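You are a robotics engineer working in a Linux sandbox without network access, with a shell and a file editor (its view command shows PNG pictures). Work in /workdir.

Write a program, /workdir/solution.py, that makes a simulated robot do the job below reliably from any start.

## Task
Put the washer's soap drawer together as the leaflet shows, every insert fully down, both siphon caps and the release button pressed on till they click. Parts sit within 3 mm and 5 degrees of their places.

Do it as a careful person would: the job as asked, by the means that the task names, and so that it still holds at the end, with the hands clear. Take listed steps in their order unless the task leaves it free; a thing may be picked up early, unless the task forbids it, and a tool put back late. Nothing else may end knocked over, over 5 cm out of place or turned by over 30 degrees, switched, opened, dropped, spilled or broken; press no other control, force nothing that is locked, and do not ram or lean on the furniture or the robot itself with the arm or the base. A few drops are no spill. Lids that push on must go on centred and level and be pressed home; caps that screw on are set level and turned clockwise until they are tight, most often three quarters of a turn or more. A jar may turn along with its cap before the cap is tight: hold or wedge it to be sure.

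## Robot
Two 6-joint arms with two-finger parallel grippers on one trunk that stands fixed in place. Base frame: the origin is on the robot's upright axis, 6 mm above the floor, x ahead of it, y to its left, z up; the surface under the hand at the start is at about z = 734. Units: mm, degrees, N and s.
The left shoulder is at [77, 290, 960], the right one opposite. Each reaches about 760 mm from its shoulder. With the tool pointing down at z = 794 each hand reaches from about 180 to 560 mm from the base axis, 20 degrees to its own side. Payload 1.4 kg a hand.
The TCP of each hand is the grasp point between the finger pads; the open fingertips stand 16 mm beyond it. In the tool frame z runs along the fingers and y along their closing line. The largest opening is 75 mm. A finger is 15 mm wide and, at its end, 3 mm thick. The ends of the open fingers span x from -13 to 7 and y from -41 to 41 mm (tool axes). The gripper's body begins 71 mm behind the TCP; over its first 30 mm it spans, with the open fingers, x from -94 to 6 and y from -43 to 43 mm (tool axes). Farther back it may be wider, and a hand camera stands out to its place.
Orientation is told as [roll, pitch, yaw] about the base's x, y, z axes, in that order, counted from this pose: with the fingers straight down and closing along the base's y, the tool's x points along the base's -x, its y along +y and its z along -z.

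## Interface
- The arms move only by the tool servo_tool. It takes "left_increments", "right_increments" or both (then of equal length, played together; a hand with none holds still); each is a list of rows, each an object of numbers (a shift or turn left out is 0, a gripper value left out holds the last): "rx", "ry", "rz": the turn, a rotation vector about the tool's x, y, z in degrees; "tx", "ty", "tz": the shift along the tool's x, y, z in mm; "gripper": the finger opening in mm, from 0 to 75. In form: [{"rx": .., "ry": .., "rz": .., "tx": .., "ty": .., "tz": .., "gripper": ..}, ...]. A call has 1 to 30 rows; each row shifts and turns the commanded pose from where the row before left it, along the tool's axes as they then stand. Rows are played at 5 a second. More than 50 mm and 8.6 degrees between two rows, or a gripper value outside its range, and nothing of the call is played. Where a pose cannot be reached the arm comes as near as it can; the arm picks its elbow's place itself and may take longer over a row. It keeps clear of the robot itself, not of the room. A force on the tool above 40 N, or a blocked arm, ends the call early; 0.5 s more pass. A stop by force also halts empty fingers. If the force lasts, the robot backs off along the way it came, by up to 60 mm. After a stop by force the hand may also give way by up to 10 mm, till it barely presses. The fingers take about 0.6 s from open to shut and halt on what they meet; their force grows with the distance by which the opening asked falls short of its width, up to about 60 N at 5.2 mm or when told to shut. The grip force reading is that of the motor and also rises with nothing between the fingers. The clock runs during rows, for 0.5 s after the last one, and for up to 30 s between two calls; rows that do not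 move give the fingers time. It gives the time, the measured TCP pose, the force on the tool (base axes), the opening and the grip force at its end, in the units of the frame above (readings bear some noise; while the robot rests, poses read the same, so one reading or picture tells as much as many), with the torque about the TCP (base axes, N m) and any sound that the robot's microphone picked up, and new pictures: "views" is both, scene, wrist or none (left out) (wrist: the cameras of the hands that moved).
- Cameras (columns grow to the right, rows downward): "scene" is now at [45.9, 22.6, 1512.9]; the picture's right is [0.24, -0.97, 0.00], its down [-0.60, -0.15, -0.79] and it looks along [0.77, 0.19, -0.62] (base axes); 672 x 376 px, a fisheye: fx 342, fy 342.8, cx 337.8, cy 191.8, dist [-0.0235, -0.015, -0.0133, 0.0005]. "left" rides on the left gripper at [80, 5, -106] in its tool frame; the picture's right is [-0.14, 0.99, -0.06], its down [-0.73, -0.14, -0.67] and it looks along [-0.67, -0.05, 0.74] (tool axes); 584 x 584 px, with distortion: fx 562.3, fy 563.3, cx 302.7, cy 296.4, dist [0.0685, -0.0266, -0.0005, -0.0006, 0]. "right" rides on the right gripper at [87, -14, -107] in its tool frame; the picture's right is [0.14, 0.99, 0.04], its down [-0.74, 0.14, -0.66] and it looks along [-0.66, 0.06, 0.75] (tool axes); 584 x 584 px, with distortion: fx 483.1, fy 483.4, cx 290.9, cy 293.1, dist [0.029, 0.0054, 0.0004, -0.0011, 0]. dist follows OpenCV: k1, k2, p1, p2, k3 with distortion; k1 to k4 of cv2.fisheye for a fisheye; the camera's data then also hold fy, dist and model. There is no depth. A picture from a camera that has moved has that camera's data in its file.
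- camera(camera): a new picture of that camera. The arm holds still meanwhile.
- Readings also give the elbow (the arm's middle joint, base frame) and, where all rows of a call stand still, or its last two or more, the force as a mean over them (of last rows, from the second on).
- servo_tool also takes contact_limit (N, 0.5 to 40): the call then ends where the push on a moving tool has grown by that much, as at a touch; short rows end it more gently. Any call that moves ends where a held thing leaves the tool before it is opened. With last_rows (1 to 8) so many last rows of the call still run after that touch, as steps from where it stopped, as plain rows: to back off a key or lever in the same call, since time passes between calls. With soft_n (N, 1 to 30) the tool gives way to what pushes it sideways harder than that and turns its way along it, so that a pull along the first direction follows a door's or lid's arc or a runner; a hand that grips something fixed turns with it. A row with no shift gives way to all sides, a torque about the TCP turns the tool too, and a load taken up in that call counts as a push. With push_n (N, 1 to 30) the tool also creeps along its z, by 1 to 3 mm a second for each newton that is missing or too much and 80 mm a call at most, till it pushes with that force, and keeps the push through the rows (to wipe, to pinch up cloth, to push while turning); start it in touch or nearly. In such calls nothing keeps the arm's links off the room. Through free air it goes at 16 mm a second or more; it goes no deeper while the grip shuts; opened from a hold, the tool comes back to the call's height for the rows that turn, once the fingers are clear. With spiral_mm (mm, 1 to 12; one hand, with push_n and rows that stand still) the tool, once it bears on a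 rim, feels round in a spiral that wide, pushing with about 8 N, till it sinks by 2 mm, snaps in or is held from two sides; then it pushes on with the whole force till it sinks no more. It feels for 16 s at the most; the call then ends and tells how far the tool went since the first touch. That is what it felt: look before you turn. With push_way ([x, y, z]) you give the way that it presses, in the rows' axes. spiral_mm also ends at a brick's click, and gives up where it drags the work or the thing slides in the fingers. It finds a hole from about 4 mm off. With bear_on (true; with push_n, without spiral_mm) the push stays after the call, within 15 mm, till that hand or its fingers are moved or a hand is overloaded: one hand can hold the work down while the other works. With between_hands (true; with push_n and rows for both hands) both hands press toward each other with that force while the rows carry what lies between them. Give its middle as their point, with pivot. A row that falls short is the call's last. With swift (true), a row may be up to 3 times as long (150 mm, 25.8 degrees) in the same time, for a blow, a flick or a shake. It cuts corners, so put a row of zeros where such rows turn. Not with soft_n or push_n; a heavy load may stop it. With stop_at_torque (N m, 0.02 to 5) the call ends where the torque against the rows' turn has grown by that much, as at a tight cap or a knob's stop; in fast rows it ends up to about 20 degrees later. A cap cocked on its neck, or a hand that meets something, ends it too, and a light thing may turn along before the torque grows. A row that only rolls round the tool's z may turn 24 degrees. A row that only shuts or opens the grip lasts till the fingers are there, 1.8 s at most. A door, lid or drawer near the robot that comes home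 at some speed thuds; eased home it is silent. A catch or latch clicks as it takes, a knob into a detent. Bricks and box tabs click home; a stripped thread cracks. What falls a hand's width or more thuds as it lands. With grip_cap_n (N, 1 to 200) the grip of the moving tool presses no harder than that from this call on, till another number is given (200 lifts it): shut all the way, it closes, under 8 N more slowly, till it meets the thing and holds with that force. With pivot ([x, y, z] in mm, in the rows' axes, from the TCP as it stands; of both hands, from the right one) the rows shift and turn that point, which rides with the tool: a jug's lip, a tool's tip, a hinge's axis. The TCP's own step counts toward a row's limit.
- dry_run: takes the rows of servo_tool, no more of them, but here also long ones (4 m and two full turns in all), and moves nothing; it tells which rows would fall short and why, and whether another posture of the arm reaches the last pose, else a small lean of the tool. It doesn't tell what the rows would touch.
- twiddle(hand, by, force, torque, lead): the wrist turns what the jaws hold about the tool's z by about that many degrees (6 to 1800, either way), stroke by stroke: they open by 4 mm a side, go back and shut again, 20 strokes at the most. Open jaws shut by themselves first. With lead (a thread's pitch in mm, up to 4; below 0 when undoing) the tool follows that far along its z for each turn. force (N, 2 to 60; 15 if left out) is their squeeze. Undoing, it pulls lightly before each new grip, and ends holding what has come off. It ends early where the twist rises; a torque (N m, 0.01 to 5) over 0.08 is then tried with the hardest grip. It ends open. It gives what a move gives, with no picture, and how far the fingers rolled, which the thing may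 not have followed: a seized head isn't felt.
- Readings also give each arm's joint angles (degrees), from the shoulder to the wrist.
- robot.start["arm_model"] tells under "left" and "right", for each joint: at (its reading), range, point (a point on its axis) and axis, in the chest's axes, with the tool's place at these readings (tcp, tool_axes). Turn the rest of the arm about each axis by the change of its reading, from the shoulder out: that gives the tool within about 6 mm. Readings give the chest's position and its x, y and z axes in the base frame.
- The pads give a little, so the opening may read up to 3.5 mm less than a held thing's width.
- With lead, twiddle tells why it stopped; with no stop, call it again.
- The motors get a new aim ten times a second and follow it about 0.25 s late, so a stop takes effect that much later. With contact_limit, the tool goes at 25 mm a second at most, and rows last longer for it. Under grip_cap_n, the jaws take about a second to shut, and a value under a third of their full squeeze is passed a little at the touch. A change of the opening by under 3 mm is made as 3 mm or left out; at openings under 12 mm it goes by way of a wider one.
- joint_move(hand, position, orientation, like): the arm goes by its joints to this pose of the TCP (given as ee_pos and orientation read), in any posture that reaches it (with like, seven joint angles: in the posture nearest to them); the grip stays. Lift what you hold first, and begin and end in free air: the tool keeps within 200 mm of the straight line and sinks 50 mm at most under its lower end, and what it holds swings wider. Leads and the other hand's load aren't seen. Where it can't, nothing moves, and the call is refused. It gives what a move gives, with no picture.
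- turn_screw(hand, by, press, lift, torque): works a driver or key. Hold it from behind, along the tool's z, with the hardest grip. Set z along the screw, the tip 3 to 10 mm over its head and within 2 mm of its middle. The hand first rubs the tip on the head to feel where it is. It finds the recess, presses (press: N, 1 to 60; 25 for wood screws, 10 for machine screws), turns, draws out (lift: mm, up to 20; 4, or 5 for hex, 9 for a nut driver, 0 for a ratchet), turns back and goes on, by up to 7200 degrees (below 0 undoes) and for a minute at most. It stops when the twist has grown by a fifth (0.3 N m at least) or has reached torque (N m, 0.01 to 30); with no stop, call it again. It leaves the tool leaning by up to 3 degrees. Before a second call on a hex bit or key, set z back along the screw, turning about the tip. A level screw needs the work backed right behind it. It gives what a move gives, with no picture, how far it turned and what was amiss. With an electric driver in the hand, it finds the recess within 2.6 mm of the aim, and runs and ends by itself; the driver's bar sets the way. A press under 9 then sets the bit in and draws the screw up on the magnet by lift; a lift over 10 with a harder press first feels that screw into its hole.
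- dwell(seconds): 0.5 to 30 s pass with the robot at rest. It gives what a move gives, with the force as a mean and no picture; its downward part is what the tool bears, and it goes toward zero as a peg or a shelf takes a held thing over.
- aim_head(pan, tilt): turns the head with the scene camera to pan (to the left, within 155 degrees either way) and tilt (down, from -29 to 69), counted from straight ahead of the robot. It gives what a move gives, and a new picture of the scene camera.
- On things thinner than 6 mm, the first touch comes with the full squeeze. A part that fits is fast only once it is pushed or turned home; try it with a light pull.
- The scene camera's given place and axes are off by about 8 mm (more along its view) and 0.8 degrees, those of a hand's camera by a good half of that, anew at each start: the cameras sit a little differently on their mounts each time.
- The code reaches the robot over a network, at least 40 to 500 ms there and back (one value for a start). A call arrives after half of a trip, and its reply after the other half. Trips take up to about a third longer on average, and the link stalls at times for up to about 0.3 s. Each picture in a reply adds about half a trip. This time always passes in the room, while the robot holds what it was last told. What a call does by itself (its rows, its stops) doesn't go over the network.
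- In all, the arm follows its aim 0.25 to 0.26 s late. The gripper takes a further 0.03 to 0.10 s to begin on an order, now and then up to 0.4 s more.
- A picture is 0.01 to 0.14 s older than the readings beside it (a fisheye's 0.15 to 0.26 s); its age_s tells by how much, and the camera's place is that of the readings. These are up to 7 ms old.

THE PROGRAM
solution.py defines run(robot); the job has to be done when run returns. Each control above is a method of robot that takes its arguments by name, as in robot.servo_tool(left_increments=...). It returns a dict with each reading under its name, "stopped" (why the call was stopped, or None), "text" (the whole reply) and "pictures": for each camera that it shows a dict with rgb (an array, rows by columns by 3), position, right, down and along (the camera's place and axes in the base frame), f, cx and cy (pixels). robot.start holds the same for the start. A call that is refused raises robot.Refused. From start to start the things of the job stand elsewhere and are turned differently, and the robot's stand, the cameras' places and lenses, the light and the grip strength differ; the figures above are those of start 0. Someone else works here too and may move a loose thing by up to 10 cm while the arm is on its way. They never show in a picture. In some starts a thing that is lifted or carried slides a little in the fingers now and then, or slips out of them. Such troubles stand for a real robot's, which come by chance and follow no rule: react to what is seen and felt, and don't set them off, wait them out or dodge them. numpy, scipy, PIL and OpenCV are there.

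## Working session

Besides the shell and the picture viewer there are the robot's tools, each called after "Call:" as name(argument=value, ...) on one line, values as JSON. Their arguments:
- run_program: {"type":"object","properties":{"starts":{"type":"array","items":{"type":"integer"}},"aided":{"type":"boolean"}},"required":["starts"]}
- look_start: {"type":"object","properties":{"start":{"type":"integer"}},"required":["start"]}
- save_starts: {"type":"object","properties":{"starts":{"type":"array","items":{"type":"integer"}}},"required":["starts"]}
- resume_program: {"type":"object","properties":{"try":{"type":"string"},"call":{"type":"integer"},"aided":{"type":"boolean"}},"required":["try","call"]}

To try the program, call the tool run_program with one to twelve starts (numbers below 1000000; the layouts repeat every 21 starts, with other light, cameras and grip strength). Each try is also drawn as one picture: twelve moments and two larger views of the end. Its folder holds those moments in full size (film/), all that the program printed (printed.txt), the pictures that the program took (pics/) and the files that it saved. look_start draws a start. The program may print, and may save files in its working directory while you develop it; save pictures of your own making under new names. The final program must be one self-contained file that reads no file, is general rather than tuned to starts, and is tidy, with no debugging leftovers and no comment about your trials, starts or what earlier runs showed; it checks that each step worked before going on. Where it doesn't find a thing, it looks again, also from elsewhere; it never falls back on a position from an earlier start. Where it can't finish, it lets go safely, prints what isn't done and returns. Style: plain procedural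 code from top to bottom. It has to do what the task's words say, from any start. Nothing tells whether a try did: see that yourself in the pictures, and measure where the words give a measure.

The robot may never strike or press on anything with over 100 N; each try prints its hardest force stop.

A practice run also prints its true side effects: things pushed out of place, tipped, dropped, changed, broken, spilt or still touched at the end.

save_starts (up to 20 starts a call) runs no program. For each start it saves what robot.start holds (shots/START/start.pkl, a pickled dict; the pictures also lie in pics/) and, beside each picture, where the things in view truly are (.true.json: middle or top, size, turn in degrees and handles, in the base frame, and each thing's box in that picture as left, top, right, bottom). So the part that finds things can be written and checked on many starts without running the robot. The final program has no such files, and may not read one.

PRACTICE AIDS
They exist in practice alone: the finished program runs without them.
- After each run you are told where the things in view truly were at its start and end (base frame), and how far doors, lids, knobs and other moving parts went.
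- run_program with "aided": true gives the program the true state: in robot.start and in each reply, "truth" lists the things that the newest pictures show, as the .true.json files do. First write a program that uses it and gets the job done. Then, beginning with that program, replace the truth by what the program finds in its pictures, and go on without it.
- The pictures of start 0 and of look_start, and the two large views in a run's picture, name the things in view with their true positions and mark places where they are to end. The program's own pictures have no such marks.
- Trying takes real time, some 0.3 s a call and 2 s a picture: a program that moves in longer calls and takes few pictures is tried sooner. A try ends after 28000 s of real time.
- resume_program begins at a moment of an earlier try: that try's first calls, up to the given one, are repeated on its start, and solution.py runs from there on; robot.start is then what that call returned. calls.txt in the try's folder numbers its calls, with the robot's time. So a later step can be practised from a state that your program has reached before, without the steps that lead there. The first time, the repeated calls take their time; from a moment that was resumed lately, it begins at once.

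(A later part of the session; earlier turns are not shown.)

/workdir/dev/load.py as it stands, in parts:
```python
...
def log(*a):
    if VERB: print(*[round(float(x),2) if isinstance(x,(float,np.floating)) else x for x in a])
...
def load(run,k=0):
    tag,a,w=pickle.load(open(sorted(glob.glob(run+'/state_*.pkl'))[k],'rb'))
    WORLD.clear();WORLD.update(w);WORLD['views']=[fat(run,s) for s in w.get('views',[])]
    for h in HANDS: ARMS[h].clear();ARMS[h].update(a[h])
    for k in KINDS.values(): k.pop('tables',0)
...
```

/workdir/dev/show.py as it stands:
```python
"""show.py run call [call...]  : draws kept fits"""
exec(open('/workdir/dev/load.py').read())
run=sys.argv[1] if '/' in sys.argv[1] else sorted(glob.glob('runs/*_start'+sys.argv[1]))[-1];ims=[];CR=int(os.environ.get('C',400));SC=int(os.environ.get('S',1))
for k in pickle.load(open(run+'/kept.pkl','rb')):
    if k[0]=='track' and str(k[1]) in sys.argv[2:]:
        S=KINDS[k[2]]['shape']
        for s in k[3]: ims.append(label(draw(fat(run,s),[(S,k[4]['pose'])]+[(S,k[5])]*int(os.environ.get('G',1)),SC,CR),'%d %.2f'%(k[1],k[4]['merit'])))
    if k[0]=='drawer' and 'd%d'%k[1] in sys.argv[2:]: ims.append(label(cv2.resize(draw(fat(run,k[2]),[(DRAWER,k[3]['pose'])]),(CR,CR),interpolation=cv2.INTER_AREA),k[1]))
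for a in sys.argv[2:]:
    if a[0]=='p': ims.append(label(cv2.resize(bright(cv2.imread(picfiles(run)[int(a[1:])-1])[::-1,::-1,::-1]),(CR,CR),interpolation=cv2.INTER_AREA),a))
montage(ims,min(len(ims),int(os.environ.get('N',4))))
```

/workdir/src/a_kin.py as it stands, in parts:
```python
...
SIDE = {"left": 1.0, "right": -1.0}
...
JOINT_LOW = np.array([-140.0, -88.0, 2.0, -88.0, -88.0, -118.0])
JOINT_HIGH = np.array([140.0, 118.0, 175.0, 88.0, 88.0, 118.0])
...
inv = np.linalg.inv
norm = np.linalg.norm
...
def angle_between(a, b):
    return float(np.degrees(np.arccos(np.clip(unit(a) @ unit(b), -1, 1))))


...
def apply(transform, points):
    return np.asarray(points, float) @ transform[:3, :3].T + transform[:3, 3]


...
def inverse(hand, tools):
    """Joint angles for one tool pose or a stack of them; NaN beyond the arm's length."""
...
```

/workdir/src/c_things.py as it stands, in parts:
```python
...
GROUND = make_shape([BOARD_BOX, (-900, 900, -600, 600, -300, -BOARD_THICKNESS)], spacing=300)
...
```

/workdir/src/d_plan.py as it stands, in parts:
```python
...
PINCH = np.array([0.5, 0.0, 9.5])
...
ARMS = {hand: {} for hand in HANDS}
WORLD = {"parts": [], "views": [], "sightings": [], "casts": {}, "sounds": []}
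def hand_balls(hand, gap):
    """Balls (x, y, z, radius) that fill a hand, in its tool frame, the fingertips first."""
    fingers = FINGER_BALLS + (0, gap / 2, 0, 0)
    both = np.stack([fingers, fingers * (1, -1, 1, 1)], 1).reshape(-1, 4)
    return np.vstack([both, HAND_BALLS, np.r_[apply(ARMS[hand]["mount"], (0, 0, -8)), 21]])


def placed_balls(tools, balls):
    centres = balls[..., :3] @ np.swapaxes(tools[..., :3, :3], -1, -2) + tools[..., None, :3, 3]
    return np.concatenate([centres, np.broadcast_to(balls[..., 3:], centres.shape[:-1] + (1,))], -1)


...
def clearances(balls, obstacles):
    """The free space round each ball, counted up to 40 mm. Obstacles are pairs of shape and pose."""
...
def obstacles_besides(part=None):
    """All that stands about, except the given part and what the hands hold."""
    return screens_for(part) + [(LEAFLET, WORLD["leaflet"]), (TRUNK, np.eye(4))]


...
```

View /workdir/runs/019_start8/film.png

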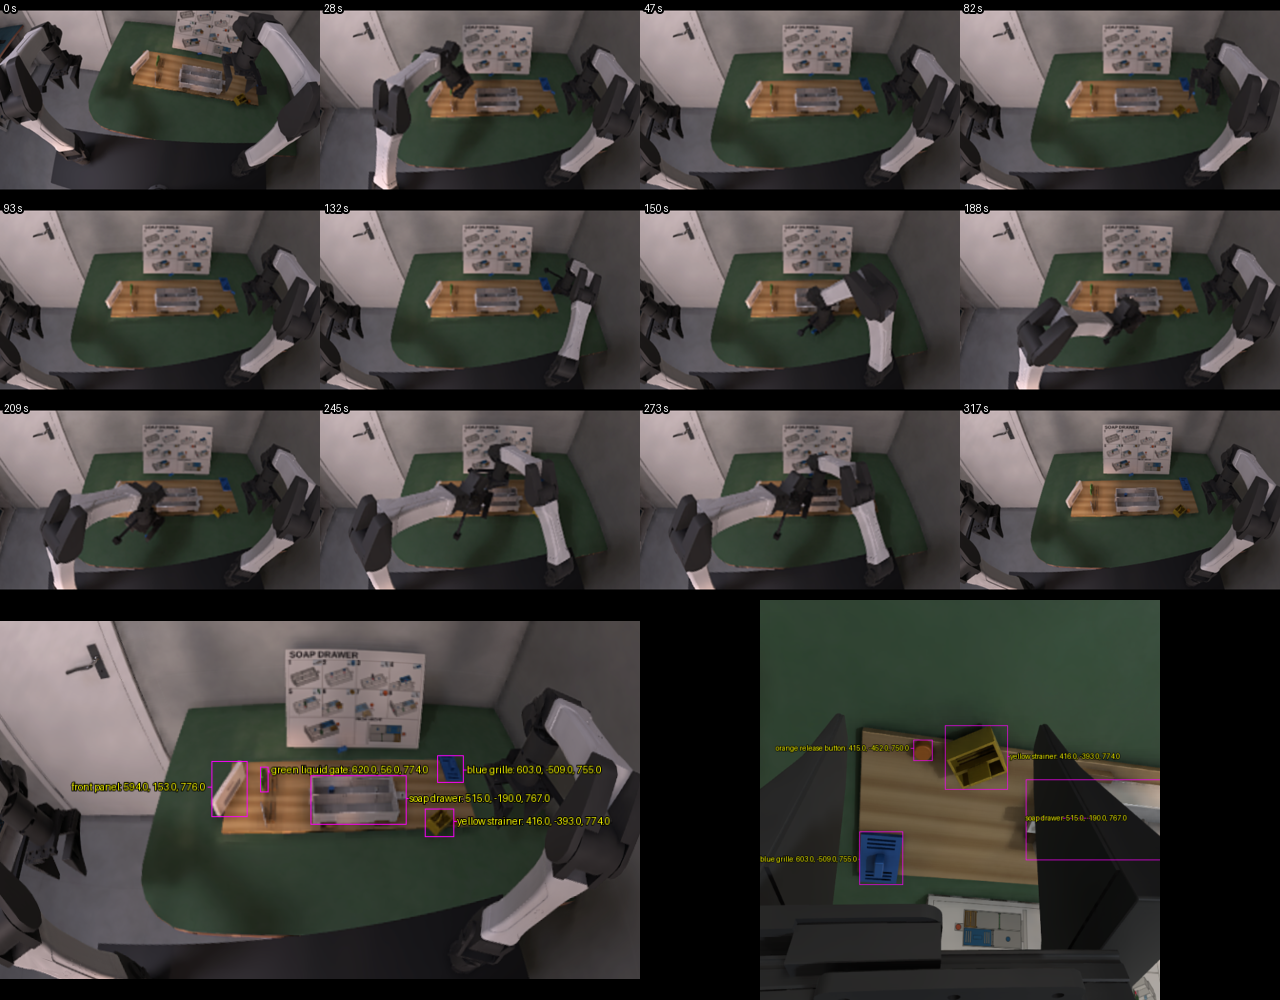

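```bash
cd /workdir && cat > /tmp/j.py <<'EOF'
exec(open('/workdir/dev/load.py').read())
L={}
for d in glob.glob('shots/*'):
    s=int(d.split('/')[1])
    L.setdefault(s,[]).extend(t for f in glob.glob(d+'/pics/*.true.json') for t in json.load(open(f))['things'])
for d in glob.glob('runs/01[1-9]*'):
    if not os.path.exists(d+'/replies.pkl') or not os.path.exists(d+'/log.txt') or 'tour' not in open(d+'/log.txt').read(): continue
    L.setdefault(int(d.split('start')[1]),[]).extend(t for r in pickle.load(open(d+'/replies.pkl','rb'))[:29] for t in r[3].get('truth') or [])
for s in sorted(L,key=lambda s:(s%21,s)):
    T=list({(t['name'],tuple(np.round(np.array(t['centre'])/30))):t for t in L[s] if 'centre' in t}.values())
    d=[t for t in T if t['name']=='soap drawer']
    o='%2d %3d '%(s%21,s)+('D(%.0f,%.0f) '%tuple(d[0]['centre'][:2]) if d else '')
    for t in T:
        if 'cap' in t['name'] or 'button' in t['name']:
            c=np.array(t['centre']);r=min(norm(c[:2]-(60,y)) for y in (300,-300))
            o+=' %s(%.0f,%.0f t%d y%d r%.0f%s)'%(t['name'][-3:],c[0],c[1],t['tilt'],t['yaw'],r,'!' if r>580 else '')
    print(o)
EOF
python /tmp/j.py
```

```text
 0   0 D(450,-14)  cap(489,191 t90 y123 r443) cap(555,-238 t90 y-161 r499) ton(466,-212 t0 y-131 r415)
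 0  21  cap(489,191 t90 y123 r443) cap(555,-238 t90 y-161 r499) ton(466,-212 t0 y-131 r415)
 0  42 D(450,-14)  cap(489,191 t90 y123 r443) cap(555,-238 t90 y-161 r499) ton(466,-212 t0 y-131 r415)
 0 105 D(450,-14)  cap(489,191 t90 y123 r443) cap(555,-238 t90 y-161 r499) ton(466,-212 t0 y-131 r415)
 1   1 D(506,-3)  cap(658,280 t89 y-6 r598!) cap(558,-153 t89 y157 r519) ton(518,-164 t0 y38 r478)
 1  22  cap(658,280 t89 y-6 r598!) cap(558,-153 t89 y157 r519) ton(518,-164 t0 y38 r478)
 2   2 D(485,-56)  cap(514,105 t90 y-147 r494) ton(400,-313 t0 y-117 r340) cap(566,236 t90 y128 r510)
 2 107 D(485,-57)  cap(566,236 t90 y128 r510) cap(514,104 t90 y-147 r495) ton(400,-313 t0 y-117 r340)
 3   3 D(454,10)  cap(554,-9 t90 y21 r573) cap(620,-171 t90 y-135 r575) ton(398,-234 t0 y169 r344)
 3 108 D(454,10)  cap(554,-9 t90 y21 r573) cap(620,-171 t90 y-135 r575) ton(398,-234 t0 y169 r344)
 4   4 D(484,-35)  cap(661,224 t90 y101 r606!) cap(646,-205 t180 y8 r594!) ton(359,-307 t88 y92 r299)
 5   5 D(496,-77)  cap(561,116 t90 y145 r534) cap(670,-306 t90 y-100 r610!) ton(517,-276 t0 y-5 r458)
 6   6 D(477,-59)  cap(414,111 t90 y-88 r401) ton(446,-436 t0 y44 r409) cap(577,-103 t90 y69 r553)
 7   7 D(482,-144)  cap(632,-245 t88 y-94 r575) cap(522,-324 t89 y169 r463) ton(436,-451 t0 y-101 r405)
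 8   8 D(515,-190)  cap(725,-189 t89 y24 r674!) ton(415,-452 t0 y21 r386) cap(527,-531 t90 y-179 r521)
 9   9 D(454,-169)  cap(588,-302 t90 y50 r528) ton(403,-472 t0 y-7 r384) cap(569,-374 t90 y-120 r514)
10  10 D(453,-73)  cap(604,181 t89 y-155 r557) cap(463,-371 t89 y160 r409) ton(324,-174 t180 y76 r293)
10 115 D(453,-73)  cap(604,181 t89 y-155 r557) cap(463,-371 t89 y160 r409) ton(324,-174 t180 y76 r293)
11  11  cap(509,271 t89 y-166 r450) ton(394,-253 t0 y-94 r337)
12  12 D(459,-61)  cap(561,-378 t90 y168 r507) ton(404,-431 t0 y150 r368)
13  13 D(494,-72)  cap(627,192 t90 y-166 r577) cap(579,-241 t90 y-49 r522) ton(408,-221 t0 y21 r357)
14  14  cap(604,275 t90 y38 r545) cap(545,-149 t90 y46 r508) ton(395,-247 t0 y-35 r339)
15  15 D(461,-78)  cap(563,-88 t89 y179 r546)
15 120 D(511,-28)  cap(684,-280 t89 y-3 r624!) ton(504,-384 t0 y-30 r452) cap(613,-38 t89 y179 r612!)
16  16 D(466,-48)  cap(612,32 t90 y-154 r614!) cap(630,-190 t89 y14 r581!) ton(390,-344 t0 y80 r333)
17  17 D(507,-90)  cap(569,108 t90 y84 r544) cap(516,98 t90 y101 r499) ton(502,-445 t0 y19 r465)
17 122 D(507,-90)  cap(569,108 t90 y84 r544) cap(516,98 t90 y101 r499) ton(502,-445 t0 y19 r465)
18  18  cap(637,-105 t90 y122 r609!) cap(545,-364 t90 y-45 r489) ton(520,-297 t0 y-178 r460)
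19  19  cap(592,-69 t89 y80 r580) cap(554,-95 t89 y96 r535) ton(452,-297 t0 y-43 r392)
19 124 D(476,46)  cap(592,-69 t89 y80 r580) cap(554,-95 t89 y96 r535) ton(452,-297 t0 y-43 r392)
20  20 D(488,-98)  cap(615,-258 t90 y131 r557) ton(395,-220 t0 y180 r344)
```

```bash
cd /workdir && cat > /tmp/j.py <<'EOF'
exec(open('/workdir/dev/load.py').read())
for run,k,hand in (('runs/019_start8',-1,'right'),('runs/019_start4',0,'left'),('runs/019_start4',-1,'left')):
    load(run,k)
    p=max([p for p in WORLD['parts'] if p['kind']=='cap' and p['pose'][1,3]*SIDE[hand]>0],key=lambda p:p['pose'][0,3]);P=p['pose']
    c=apply(P,14*Z);print(run,c,P[:3,2],'board',apply(inv(WORLD['board']),c),'leaflet',apply(inv(WORLD['leaflet']),c),ARMS[hand]['offsets'])
    R=Rotation.random(400000,1).as_matrix();R=R[(R[:,2,2]<-0.3)&(np.abs(R[:,:,1]@P[:3,2])<0.6)]
    for zz in (6,14,22):
        T=np.tile(np.eye(4),(len(R),1,1));T[:,:3,:3]=R;T[:,:3,3]=apply(P,zz*Z)-R@PINCH
        q=inverse(hand,T);qr=q-ARMS[hand]['offsets'];ok=(qr>JOINT_LOW+2).all(1)&(qr<JOINT_HIGH-2).all(1)&(q[:,2]>20)&(qr[:,2]>20)
        T=T[ok];q=q[ok];B=placed_balls(T,hand_balls(hand,30))
        g=clearances(B,[(GROUND,WORLD['board'])]);o=clearances(B,obstacles_besides(p))
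        tip=g[:,:20].min(1);rest=g[:,20:].min(1);ob=o.min(1);skew=np.degrees(np.arcsin(np.abs(T[:,:3,1]@P[:3,2])))
        for lo,hi in ((0,8),(8,20),(20,37)):
            m=np.minimum(np.minimum(rest,ob),np.minimum(tip+10,(q[:,2]-22)/2))-99*((skew<lo)|(skew>hi));i=m.argmax()
            print('  z',zz,'skew %.0f m %.1f tip %.1f rest %.1f ob %.1f (%d) tilt %.0f close %.0f'%(skew[i],m[i],tip[i],rest[i],ob[i],o[i].argmin(),angle_between(T[i,:3,2],-Z),np.degrees(np.arcsin(T[i,2,1]))),q[i])
EOF
python /tmp/j.py; C=500 N=4 python dev/show.py 8 p29 p30; cp /tmp/m.png /tmp/m2.png;  C=500 N=4 python dev/show.py 4 p14 p15 p16 p52; python - <<'EOF'
import cv2,numpy as np
a=cv2.imread('/tmp/m.png');b=cv2.imread('/tmp/m2.png');cv2.imwrite('/tmp/m.png',np.vstack([np.hstack([b,a[:,:500]]),a[:,500:]]))
EOF
```

```text
runs/019_start8 [ 712.7 -207.2  745.3] [ 0.3 -0.9  0. ] board [-10.3 209.8  -4. ] leaflet [-33.8  -9.6  -2.5] [-0.7 -0.1 -0.1  4.6 -1.3 -0.9]
  z 6 skew 5 m 1.4 tip -8.5 rest 2.8 ob 1.4 (0) tilt 46 close 34 [ 12.1  71.9  54.8  13.6 -26.  -77.9]
  z 6 skew 19 m 2.0 tip -7.8 rest 4.5 ob 2.0 (71) tilt 47 close 30 [ 10.5  70.3  58.6   7.1 -18.7 -61.7]
  z 6 skew 27 m 1.9 tip -7.0 rest 7.7 ob 1.9 (4) tilt 36 close 27 [  5.7  83.   27.2  33.8   0.3 -51.5]
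  z 14 skew 6 m -0.0 tip -9.8 rest -0.0 ob 0.1 (4) tilt 51 close 42 [  9.5  67.9  68.6  -4.7 -18.9 -76.1]
  z 14 skew 15 m 0.5 tip -9.5 rest 0.7 ob 0.6 (71) tilt 53 close 39 [  9.4  67.7  69.8  -8.2 -18.  -66.9]
  z 14 skew 28 m 1.1 tip -8.9 rest 3.8 ob 1.1 (4) tilt 42 close 38 [  0.7  86.1  25.2  30.3  17.8 -47.4]
  z 22 skew 7 m -1.3 tip -8.8 rest 4.1 ob -1.3 (6) tilt 42 close 37 [  8.7  72.1  53.4  16.7 -19.  -89.1]
  z 22 skew 13 m -1.3 tip -9.1 rest 0.7 ob -1.3 (5) tilt 41 close -40 [ 16.1  83.   34.6  26.  -19.6  78.2]
  z 22 skew 29 m -1.2 tip -8.8 rest 3.8 ob -1.2 (1) tilt 41 close -40 [ 14.4  80.1  38.4  22.8 -13.7  63.6]
runs/019_start4 [671.6 199.9 757.2] [ 0.1  1.  -0. ] board [-264.2  150.6    8.3] leaflet [-336.3  -70.7  -20.2] [-1.8 -0.   0.6 -3.9 -1.4  0.7]
  z 6 skew 8 m 5.8 tip -4.2 rest 12.3 ob 15.3 (66) tilt 22 close -22 [-7.  74.  39.5 45.2  3.8 97.5]
  z 6 skew 18 m 6.4 tip -3.6 rest 9.0 ob 15.0 (58) tilt 50 close 14 [ -1.5  76.3  39.7  37.7 -44.1 -73.1]
  z 6 skew 37 m 9.1 tip -0.5 rest 13.7 ob 24.0 (58) tilt 45 close 3 [ -3.1  75.2  40.1  34.6 -35.6 -48.9]
  z 14 skew 8 m 5.8 tip -4.2 rest 12.3 ob 15.2 (63) tilt 22 close -22 [-6.2 74.  39.5 45.2  3.5 96.7]
  z 14 skew 18 m 6.4 tip -3.6 rest 8.9 ob 15.7 (58) tilt 50 close 14 [ -0.7  77.1  37.9  39.4 -44.5 -74.1]
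  z 14 skew 33 m 8.5 tip -1.5 rest 11.0 ob 15.1 (58) tilt 48 close 6 [ -1.7  72.8  46.6  29.2 -38.8 -53.9]
  z 22 skew 8 m 5.8 tip -4.2 rest 12.3 ob 15.2 (63) tilt 22 close -22 [-5.4 74.1 39.3 45.3  3.2 95.9]
  z 22 skew 18 m 6.3 tip -3.7 rest 8.9 ob 17.8 (58) tilt 50 close 14 [  0.1  78.1  35.9  41.2 -44.8 -75.2]
  z 22 skew 33 m 8.5 tip -1.5 rest 11.0 ob 14.3 (58) tilt 48 close 6 [ -0.8  73.3  45.4  30.4 -39.3 -54.8]
runs/019_start4 [697.2 188.8 746.5] [0.3 1.  0. ] board [-256.8  177.5   -2.4] leaflet [-331.   -41.9  -14.5] [-1.8 -0.   0.6 -3.9 -1.4  0.7]
  z 6 skew 7 m 0.0 tip -5.8 rest 0.0 ob 11.1 (49) tilt 25 close 25 [-13.   81.8  27.5  45.8  -5.3 -99.5]
  z 6 skew 20 m 0.0 tip -5.8 rest 0.0 ob 18.9 (44) tilt 25 close -25 [ -8.9  81.1  28.8  45.8   7.6 103.6]
  z 6 skew 33 m 1.1 tip -4.6 rest 1.1 ob 18.6 (71) tilt 39 close -13 [-13.7  82.9  25.7  38.6  22.4  51. ]
  z 14 skew 7 m 0.1 tip -5.8 rest 0.1 ob 11.5 (49) tilt 25 close 25 [ -12.2   82.3   26.4   46.4   -5.6 -100.2]
  z 14 skew 20 m 0.0 tip -5.8 rest 0.0 ob 23.4 (44) tilt 25 close -25 [ -8.1  82.   27.1  46.5   7.3 102.8]
  z 14 skew 33 m 1.1 tip -4.6 rest 1.1 ob 26.5 (71) tilt 39 close -13 [-12.9  83.   25.5  38.4  21.9  50.3]
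  z 22 skew 7 m 0.1 tip -5.7 rest 0.1 ob 12.0 (49) tilt 25 close 25 [ -11.4   83.    25.    47.2   -6.  -100.9]
  z 22 skew 20 m 0.1 tip -5.6 rest 0.1 ob 27.2 (66) tilt 25 close -25 [ -7.3  83.1  24.9  47.6   7.  102.1]
  z 22 skew 33 m 1.1 tip -3.6 rest 1.1 ob 30.8 (71) tilt 39 close -13 [-12.1  83.2  25.1  38.4  21.5  49.6]
```

View /tmp/m.png

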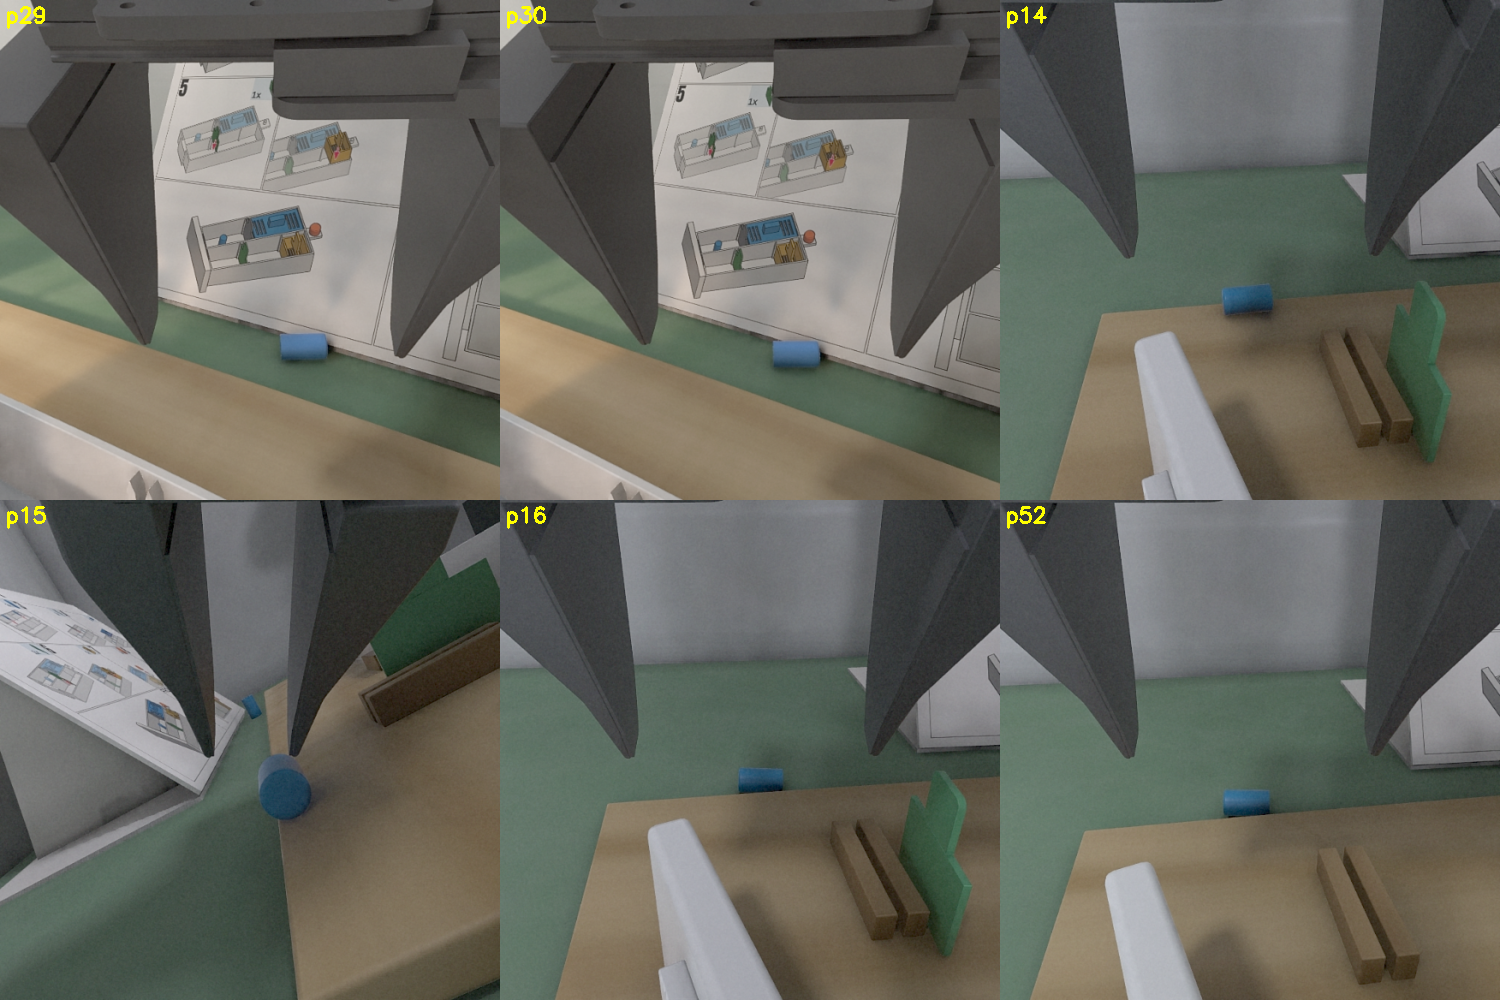

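```bash
cd /workdir && ls && wc -l src/*.py && cat src/a_kin.py src/c_things.py
```

```text
build.py
dev
pics
runs
shots
solution.py
src
start0
survey.py
   111 src/a_kin.py
   268 src/b_vision.py
    91 src/c_things.py
   277 src/d_plan.py
   264 src/e_arm.py
   262 src/f_look.py
   299 src/g_find.py
   182 src/h_handle.py
   209 src/i_insert.py
    77 src/z_run.py
  2040 total
import re

import cv2
import numpy as np
from scipy import ndimage
from scipy.spatial.transform import Rotation

# ---------------------------------------------------------------------------
# Poses (4 x 4 matrices; mm and degrees) and the arms' kinematics
# ---------------------------------------------------------------------------
X, Y, Z = np.eye(3)
HANDS = ("left", "right")
SIDE = {"left": 1.0, "right": -1.0}
DOWN = np.diag([-1.0, 1.0, -1.0])
JOINT_LOW = np.array([-140.0, -88.0, 2.0, -88.0, -88.0, -118.0])
JOINT_HIGH = np.array([140.0, 118.0, 175.0, 88.0, 88.0, 118.0])
WRIST_IN_TOOL = np.array([-44.0, 0.0, -166.3])
inv = np.linalg.inv
norm = np.linalg.norm


def unit(v):
    v = np.asarray(v, float)
    return v / np.maximum(norm(v, axis=-1, keepdims=True), 1e-12)


def turn(vector):
    """Rotation matrix of a rotation vector in degrees."""
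    return cv2.Rodrigues(np.radians(np.asarray(vector, float)))[0]


def turn_vector(rotation):
    return Rotation.from_matrix(rotation[:3, :3]).as_rotvec(degrees=True)


def angle_between(a, b):
    return float(np.degrees(np.arccos(np.clip(unit(a) @ unit(b), -1, 1))))


def turn_onto(a, b):
    """The smallest rotation that takes direction a to direction b."""
    axis = np.cross(a, b)
    if norm(axis) < 1e-9:
        axis = np.cross(a, X if abs(unit(a)[0]) < 0.9 else Y)
    return turn(unit(axis) * angle_between(a, b))


def pose(position=(0, 0, 0), rotation=None):
    result = np.eye(4)
    result[:3, 3] = position
    if rotation is not None:
        result[:3, :3] = rotation
    return result


def apply(transform, points):
    return np.asarray(points, float) @ transform[:3, :3].T + transform[:3, 3]


def shifted(transform, vector):
    return pose(vector) @ transform


def forward(hand, q):
    """Tool pose for six joint angles, each counted about the base's own axes."""
    heading = turn(Z * q[0])
    upper = heading @ turn(Y * q[1])
    fore = heading @ turn(Y * (q[1] + q[2] - 90))
    wrist = heading @ turn(Y * (q[1] + q[2] + q[3] - 180))
    rotation = wrist @ turn(X * q[4]) @ turn(Z * q[5]) @ DOWN
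    position = (np.array([60, 300 * SIDE[hand], 960]) + heading @ (20, 0, 0) + upper @ (0, 0, 264)
                + fore @ (245, 0, 60) + wrist @ (0, 0, -74) - rotation @ WRIST_IN_TOOL)
    return pose(position, rotation)


def inverse(hand, tools):
    """Joint angles for one tool pose or a stack of them; NaN beyond the arm's length."""
    rotation = tools[..., :3, :3]
    w = tools[..., :3, 3] + rotation @ WRIST_IN_TOOL - (60, 300 * SIDE[hand], 960)
    heading = np.arctan2(w[..., 1], w[..., 0])
    c, s = np.cos(heading)[..., None], np.sin(heading)[..., None]
    m = rotation @ DOWN
    ahead, left, up = c * m[..., 0, :] + s * m[..., 1, :], c * m[..., 1, :] - s * m[..., 0, :], m[..., 2, :]
    pitch = np.arctan2(ahead[..., 2], up[..., 2])
    sway = -np.arcsin(np.clip(left[..., 2], -1, 1))
    roll = np.arctan2(left[..., 0], left[..., 1])
    out = np.hypot(w[..., 0], w[..., 1]) - 20 + 74 * np.sin(pitch)
    high = w[..., 2] + 74 * np.cos(pitch)
    fore = np.hypot(245, 60)
    cosine = (out ** 2 + high ** 2 - 264 ** 2 - fore ** 2) / (2 * 264 * fore)
    bend = np.arccos(np.where(np.abs(cosine) <= 1, cosine, np.nan))
    shoulder = np.arctan2(out, high) - np.arctan2(fore * np.sin(bend), 264 + fore * np.cos(bend))
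    elbow = bend + np.arctan2(60, 245)
    return np.degrees(np.stack([heading, shoulder, elbow, pitch + np.pi - shoulder - elbow, sway, roll], -1))


def read_pose(reply, hand):
    rotation = Rotation.from_euler("xyz", reply[hand + "_orientation"], degrees=True).as_matrix()
    return pose(reply[hand + "_ee_pos"], rotation @ DOWN)


def jacobian(hand, q):
    """Shift (mm) and turn (degrees) of the tool for one degree of each joint."""
    here = forward(hand, q)
    columns = []
    for step in np.eye(6) * 0.01:
        there = forward(hand, q + step)
        columns.append(np.r_[there[:3, 3] - here[:3, 3], turn_vector(there @ inv(here))] / 0.01)
    return np.array(columns).T


# ---------------------------------------------------------------------------
# The drawer and its parts. The drawer's frame has its origin under the middle
# of the body, x towards the button's tab and y towards the lane with the tubes.
# A part's frame lies in the middle of its underside, with the drawer's axes
# when the part is in its place.
# ---------------------------------------------------------------------------
def mirrored(boxes):
    return list(boxes) + [(x0, x1, -y1, -y0, z0, z1) for x0, x1, y0, y1, z0, z1 in boxes]


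def rib_pair(x, lane):
    return [(x - 1.5, x + 1.5, *sorted((lane * y, lane * (y + 4))), 3, 44) for y in (1.5, 53)]


LANE = 29.25
BOARD_THICKNESS = 12.0
DRAWER_BOXES = ([(-110, 110, -60, 60, 0, 3), (-110, -107, -60, 60, 3, 48), (107, 110, -60, 60, 3, 48),
                 (-107, 107, -1.5, 1.5, 3, 48), (-114.1, -110, -20, 20, 0, 48), (-117.1, -114.1, -30, 30, 0, 48),
                 (110, 140, -12, 12, 30, 36), (11.6, 107, 1.5, 5.5, 38, 41.5), (11.6, 107, 53, 57, 38, 41.5)]
                + mirrored([(-107, 107, 57, 60, 3, 48)]) + rib_pair(-3.5, 1) + rib_pair(3.5, 1)
                + rib_pair(-28.5, -1) + rib_pair(-21.5, -1) + rib_pair(60.6, -1))
DRAWER_ROUNDS = [(-58, LANE, 9, 3, 7), (-58, LANE, 4.5, 7, 29), (65, LANE, 9, 3, 7), (65, LANE, 4.5, 7, 29),
                 (128, 0, 4, 36, 45)]
BLOCKS = mirrored([(-90, -50, 60.6, 70.6, 0, 12), (50, 90, 60.6, 70.6, 0, 12), (110.6, 120.6, 25, 50, 0, 12)])
RACKS = [(x, x + 8, y - 30, y + 30, 0, 14) for x in (-230, -218) for y in (-25, 80)]
BOARD_BOX = (-350, 350, -80, 160, -BOARD_THICKNESS, 0)

DRAWER = make_shape(DRAWER_BOXES + BLOCKS, DRAWER_ROUNDS, spacing=2.5)
STATION = make_shape(DRAWER_BOXES + BLOCKS + RACKS + [BOARD_BOX], DRAWER_ROUNDS, spacing=3.5)
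FIXTURES = make_shape(BLOCKS + RACKS, spacing=20)
GROUND = make_shape([BOARD_BOX, (-900, 900, -600, 600, -300, -BOARD_THICKNESS)], spacing=300)
LEAFLET_LEAN = 25.0
LEAFLET = make_shape([(-210, 210, 0, 3, 0, 297)], spacing=8)

CAP = make_shape(rounds=[(0, 0, 8, 0, 28)], rings=[(4.75, 0)], spacing=1.2, bevel=0.25)
BUTTON = make_shape(rounds=[(0, 0, 10, 0, 14)], rings=[(4.0, 0)], spacing=1.2, bevel=0.5)
DIVIDER, GATE = (make_shape([(-1.5, 1.5, -27.25, 27.25, 0, height), (-1.5, 1.5, -12, 12, height, 62)], spacing=1.5, bevel=0.18)
                 for height in (44, 38))
STRAINER = make_shape([(-21.8, 21.8, -27.25, 27.25, 0, 2), (-21.8, -18.8, -27.25, 27.25, 2, 36),
                       (18.8, 21.8, -27.25, 27.25, 2, 36), (-2, 2, -24.25, 24.25, 32, 36), (-2, 2, -12, 12, 36, 62)]
                      + mirrored([(-18.8, 18.8, 24.25, 27.25, 2, 36)]), bevel=0.45)
GRILLE = make_shape([(-16, 16, -6, 6, 5, 23)] + mirrored([(-50.5, 50.5, 19, 27.25, 0, 5)])
                    + [(x0, x1, -19, 19, 0, 5) for x0, x1 in
                       ((-50.5, -44), (-40, -36), (-32, -28), (-24, 24), (28, 32), (36, 40), (44, 50.5))])
PANEL = make_shape([(-14, 0, -75, 75, 0, 66), (0, 7, -35, 35, 48, 53), (-14.1, -14, -45.7, 45.7, 7.1, 29.9)]
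                   + mirrored([(0, 7, 30.8, 35, 0, 48), (4, 7, 22, 30.8, 0, 48)]), bevel=0.75)

HALF_TURNS = [pose(rotation=turn(Z * a)) for a in (0, 180)]
ALL_TURNS = [pose(rotation=turn(Z * a)) for a in range(0, 360, 15)]
UPRIGHT, ON_SIDE, UPSIDE_DOWN = np.eye(3), turn(Y * 90), turn(Y * 180)
BORE = shift_grid(3, 1), [6.5 * way[:3, 0] for way in ALL_TURNS], Z, 0.75
PULL_FIELD = ([(-14, y, z) for y in (-40, -10, 0, 10, 40) for z in (14, 19, 24)],
              [(-14, y, 35) for y in (-10, 0, 10)] + [(-14, y, z) for y in (-52, 52) for z in (14, 24)], X, 0.86)
MAKESHIFT = 12

# alike: turns that leave the part the same. rests: how it can lie on the table.
# grips: (point, closing direction, width, reluctance) of the ways to take it.
# mark: what tells its two sides apart: dark points, light points, the way into them, their ratio, the turn-over.
KINDS = {
    "cap": {"shape": CAP, "colour": "blue", "alike": ALL_TURNS, "rests": [ON_SIDE, UPRIGHT, UPSIDE_DOWN],
            "grips": [((0, 0, 19), Y, 16, 0), ((0, 0, 11), Y, 16, 0.6), ((0, 0, 14), Z, 28, 1.5)],
            "mark": (*BORE, pose(28 * Z, UPSIDE_DOWN))},
    "button": {"shape": BUTTON, "colour": "warm", "alike": ALL_TURNS, "rests": [UPRIGHT, ON_SIDE, UPSIDE_DOWN],
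               "grips": [((0, 0, 8.5), Y, 20, 0), ((0, 0, 5.5), Y, 20, 0.3), ((0, 0, 7), Z, 14, 1.5)],
               "mark": (*BORE, pose(14 * Z, UPSIDE_DOWN))},
    "divider": {"shape": DIVIDER, "colour": "grey", "alike": HALF_TURNS, "rests": [UPRIGHT, ON_SIDE],
                "grips": [((0, 0, 52), X, 3, 0), ((0, 0, 20), Y, 54.5, MAKESHIFT)]},
    "grille": {"shape": GRILLE, "colour": "blue", "alike": HALF_TURNS, "rests": [UPRIGHT, UPSIDE_DOWN],
               "grips": [((0, 0, 16), Y, 12, 0), ((0, 0, 16), X, 32, 1), ((0, 0, 2.5), Y, 54.5, MAKESHIFT)]},
    "strainer": {"shape": STRAINER, "colour": "warm", "alike": HALF_TURNS, "rests": [UPRIGHT, ON_SIDE, turn(X * 90)],
                 "grips": [((0, 0, 51), X, 4, 0), ((0, 0, 16), X, 43.6, MAKESHIFT), ((0, 0, 16), Y, 54.5, MAKESHIFT)]},
    "panel": {"shape": PANEL, "colour": "grey", "alike": HALF_TURNS[:1], "rests": [UPRIGHT, ON_SIDE, turn(Y * -90)],
              "grips": [((-7, y, 62.5), X, 14, abs(y) / 16) for y in (0, 25, -25, 50, -50)]
              + [((-7, y, 33), Z, 66, MAKESHIFT) for y in (40, -40)], "mark": (*PULL_FIELD, pose(-14 * X, turn(Z * 180)))},
}
KINDS["gate"] = dict(KINDS["divider"], shape=GATE, colour="green")

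# The leaflet's steps in their order. seat: the part's place in the drawer. mouth: the height at which its underside
# first meets the drawer. It is offered with a tilt over the landing spot, so that its lowest corner enters first,
# and is then pushed towards one guide after the other till it has sunk in so far.
STEPS = [dict(zip(("name", "kind", "seat", "mouth", "tilt", "landing", "guides", "sunk", "snaps"), row)) for row in (
    ("first siphon cap", "cap", (-58, LANE, 7.8), 30.5, (0, 0, 0), (0, 0), [(0, 0)], 4, True),
    ("second siphon cap", "cap", (65, LANE, 7.8), 30.5, (0, 0, 0), (0, 0), [(0, 0)], 4, True),
    ("divider", "divider", (0, LANE, 3.7), 48, (3, 0, 0), (0, 2), [(0, -1.5)], 6, False),
    ("grille", "grille", (56, LANE, 40.2), 48, (3, 1, 0), (-1, 2), [(1, -1.5)], 4.5, False),
    ("liquid gate", "gate", (-25, -LANE, 3.7), 48, (3, 0, 0), (0, 2), [(0, -1.5)], 6, False),
    ("strainer", "strainer", (84.5, -LANE, 3), 48, (3, 3, 0), (-1, 2), [(1.5, -1.5)], 6, False),
    ("release button", "button", (128, 0, 36.5), 45.5, (0, 0, 0), (0, 0), [(0, 0)], 3, True),
    ("front panel", "panel", (-117.5, 0, 0.8), 48, (5, 0, 0.4), (-2.8, -12), [(1.5, -12), (4, 3), (0, 2)], 7, False))]
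```

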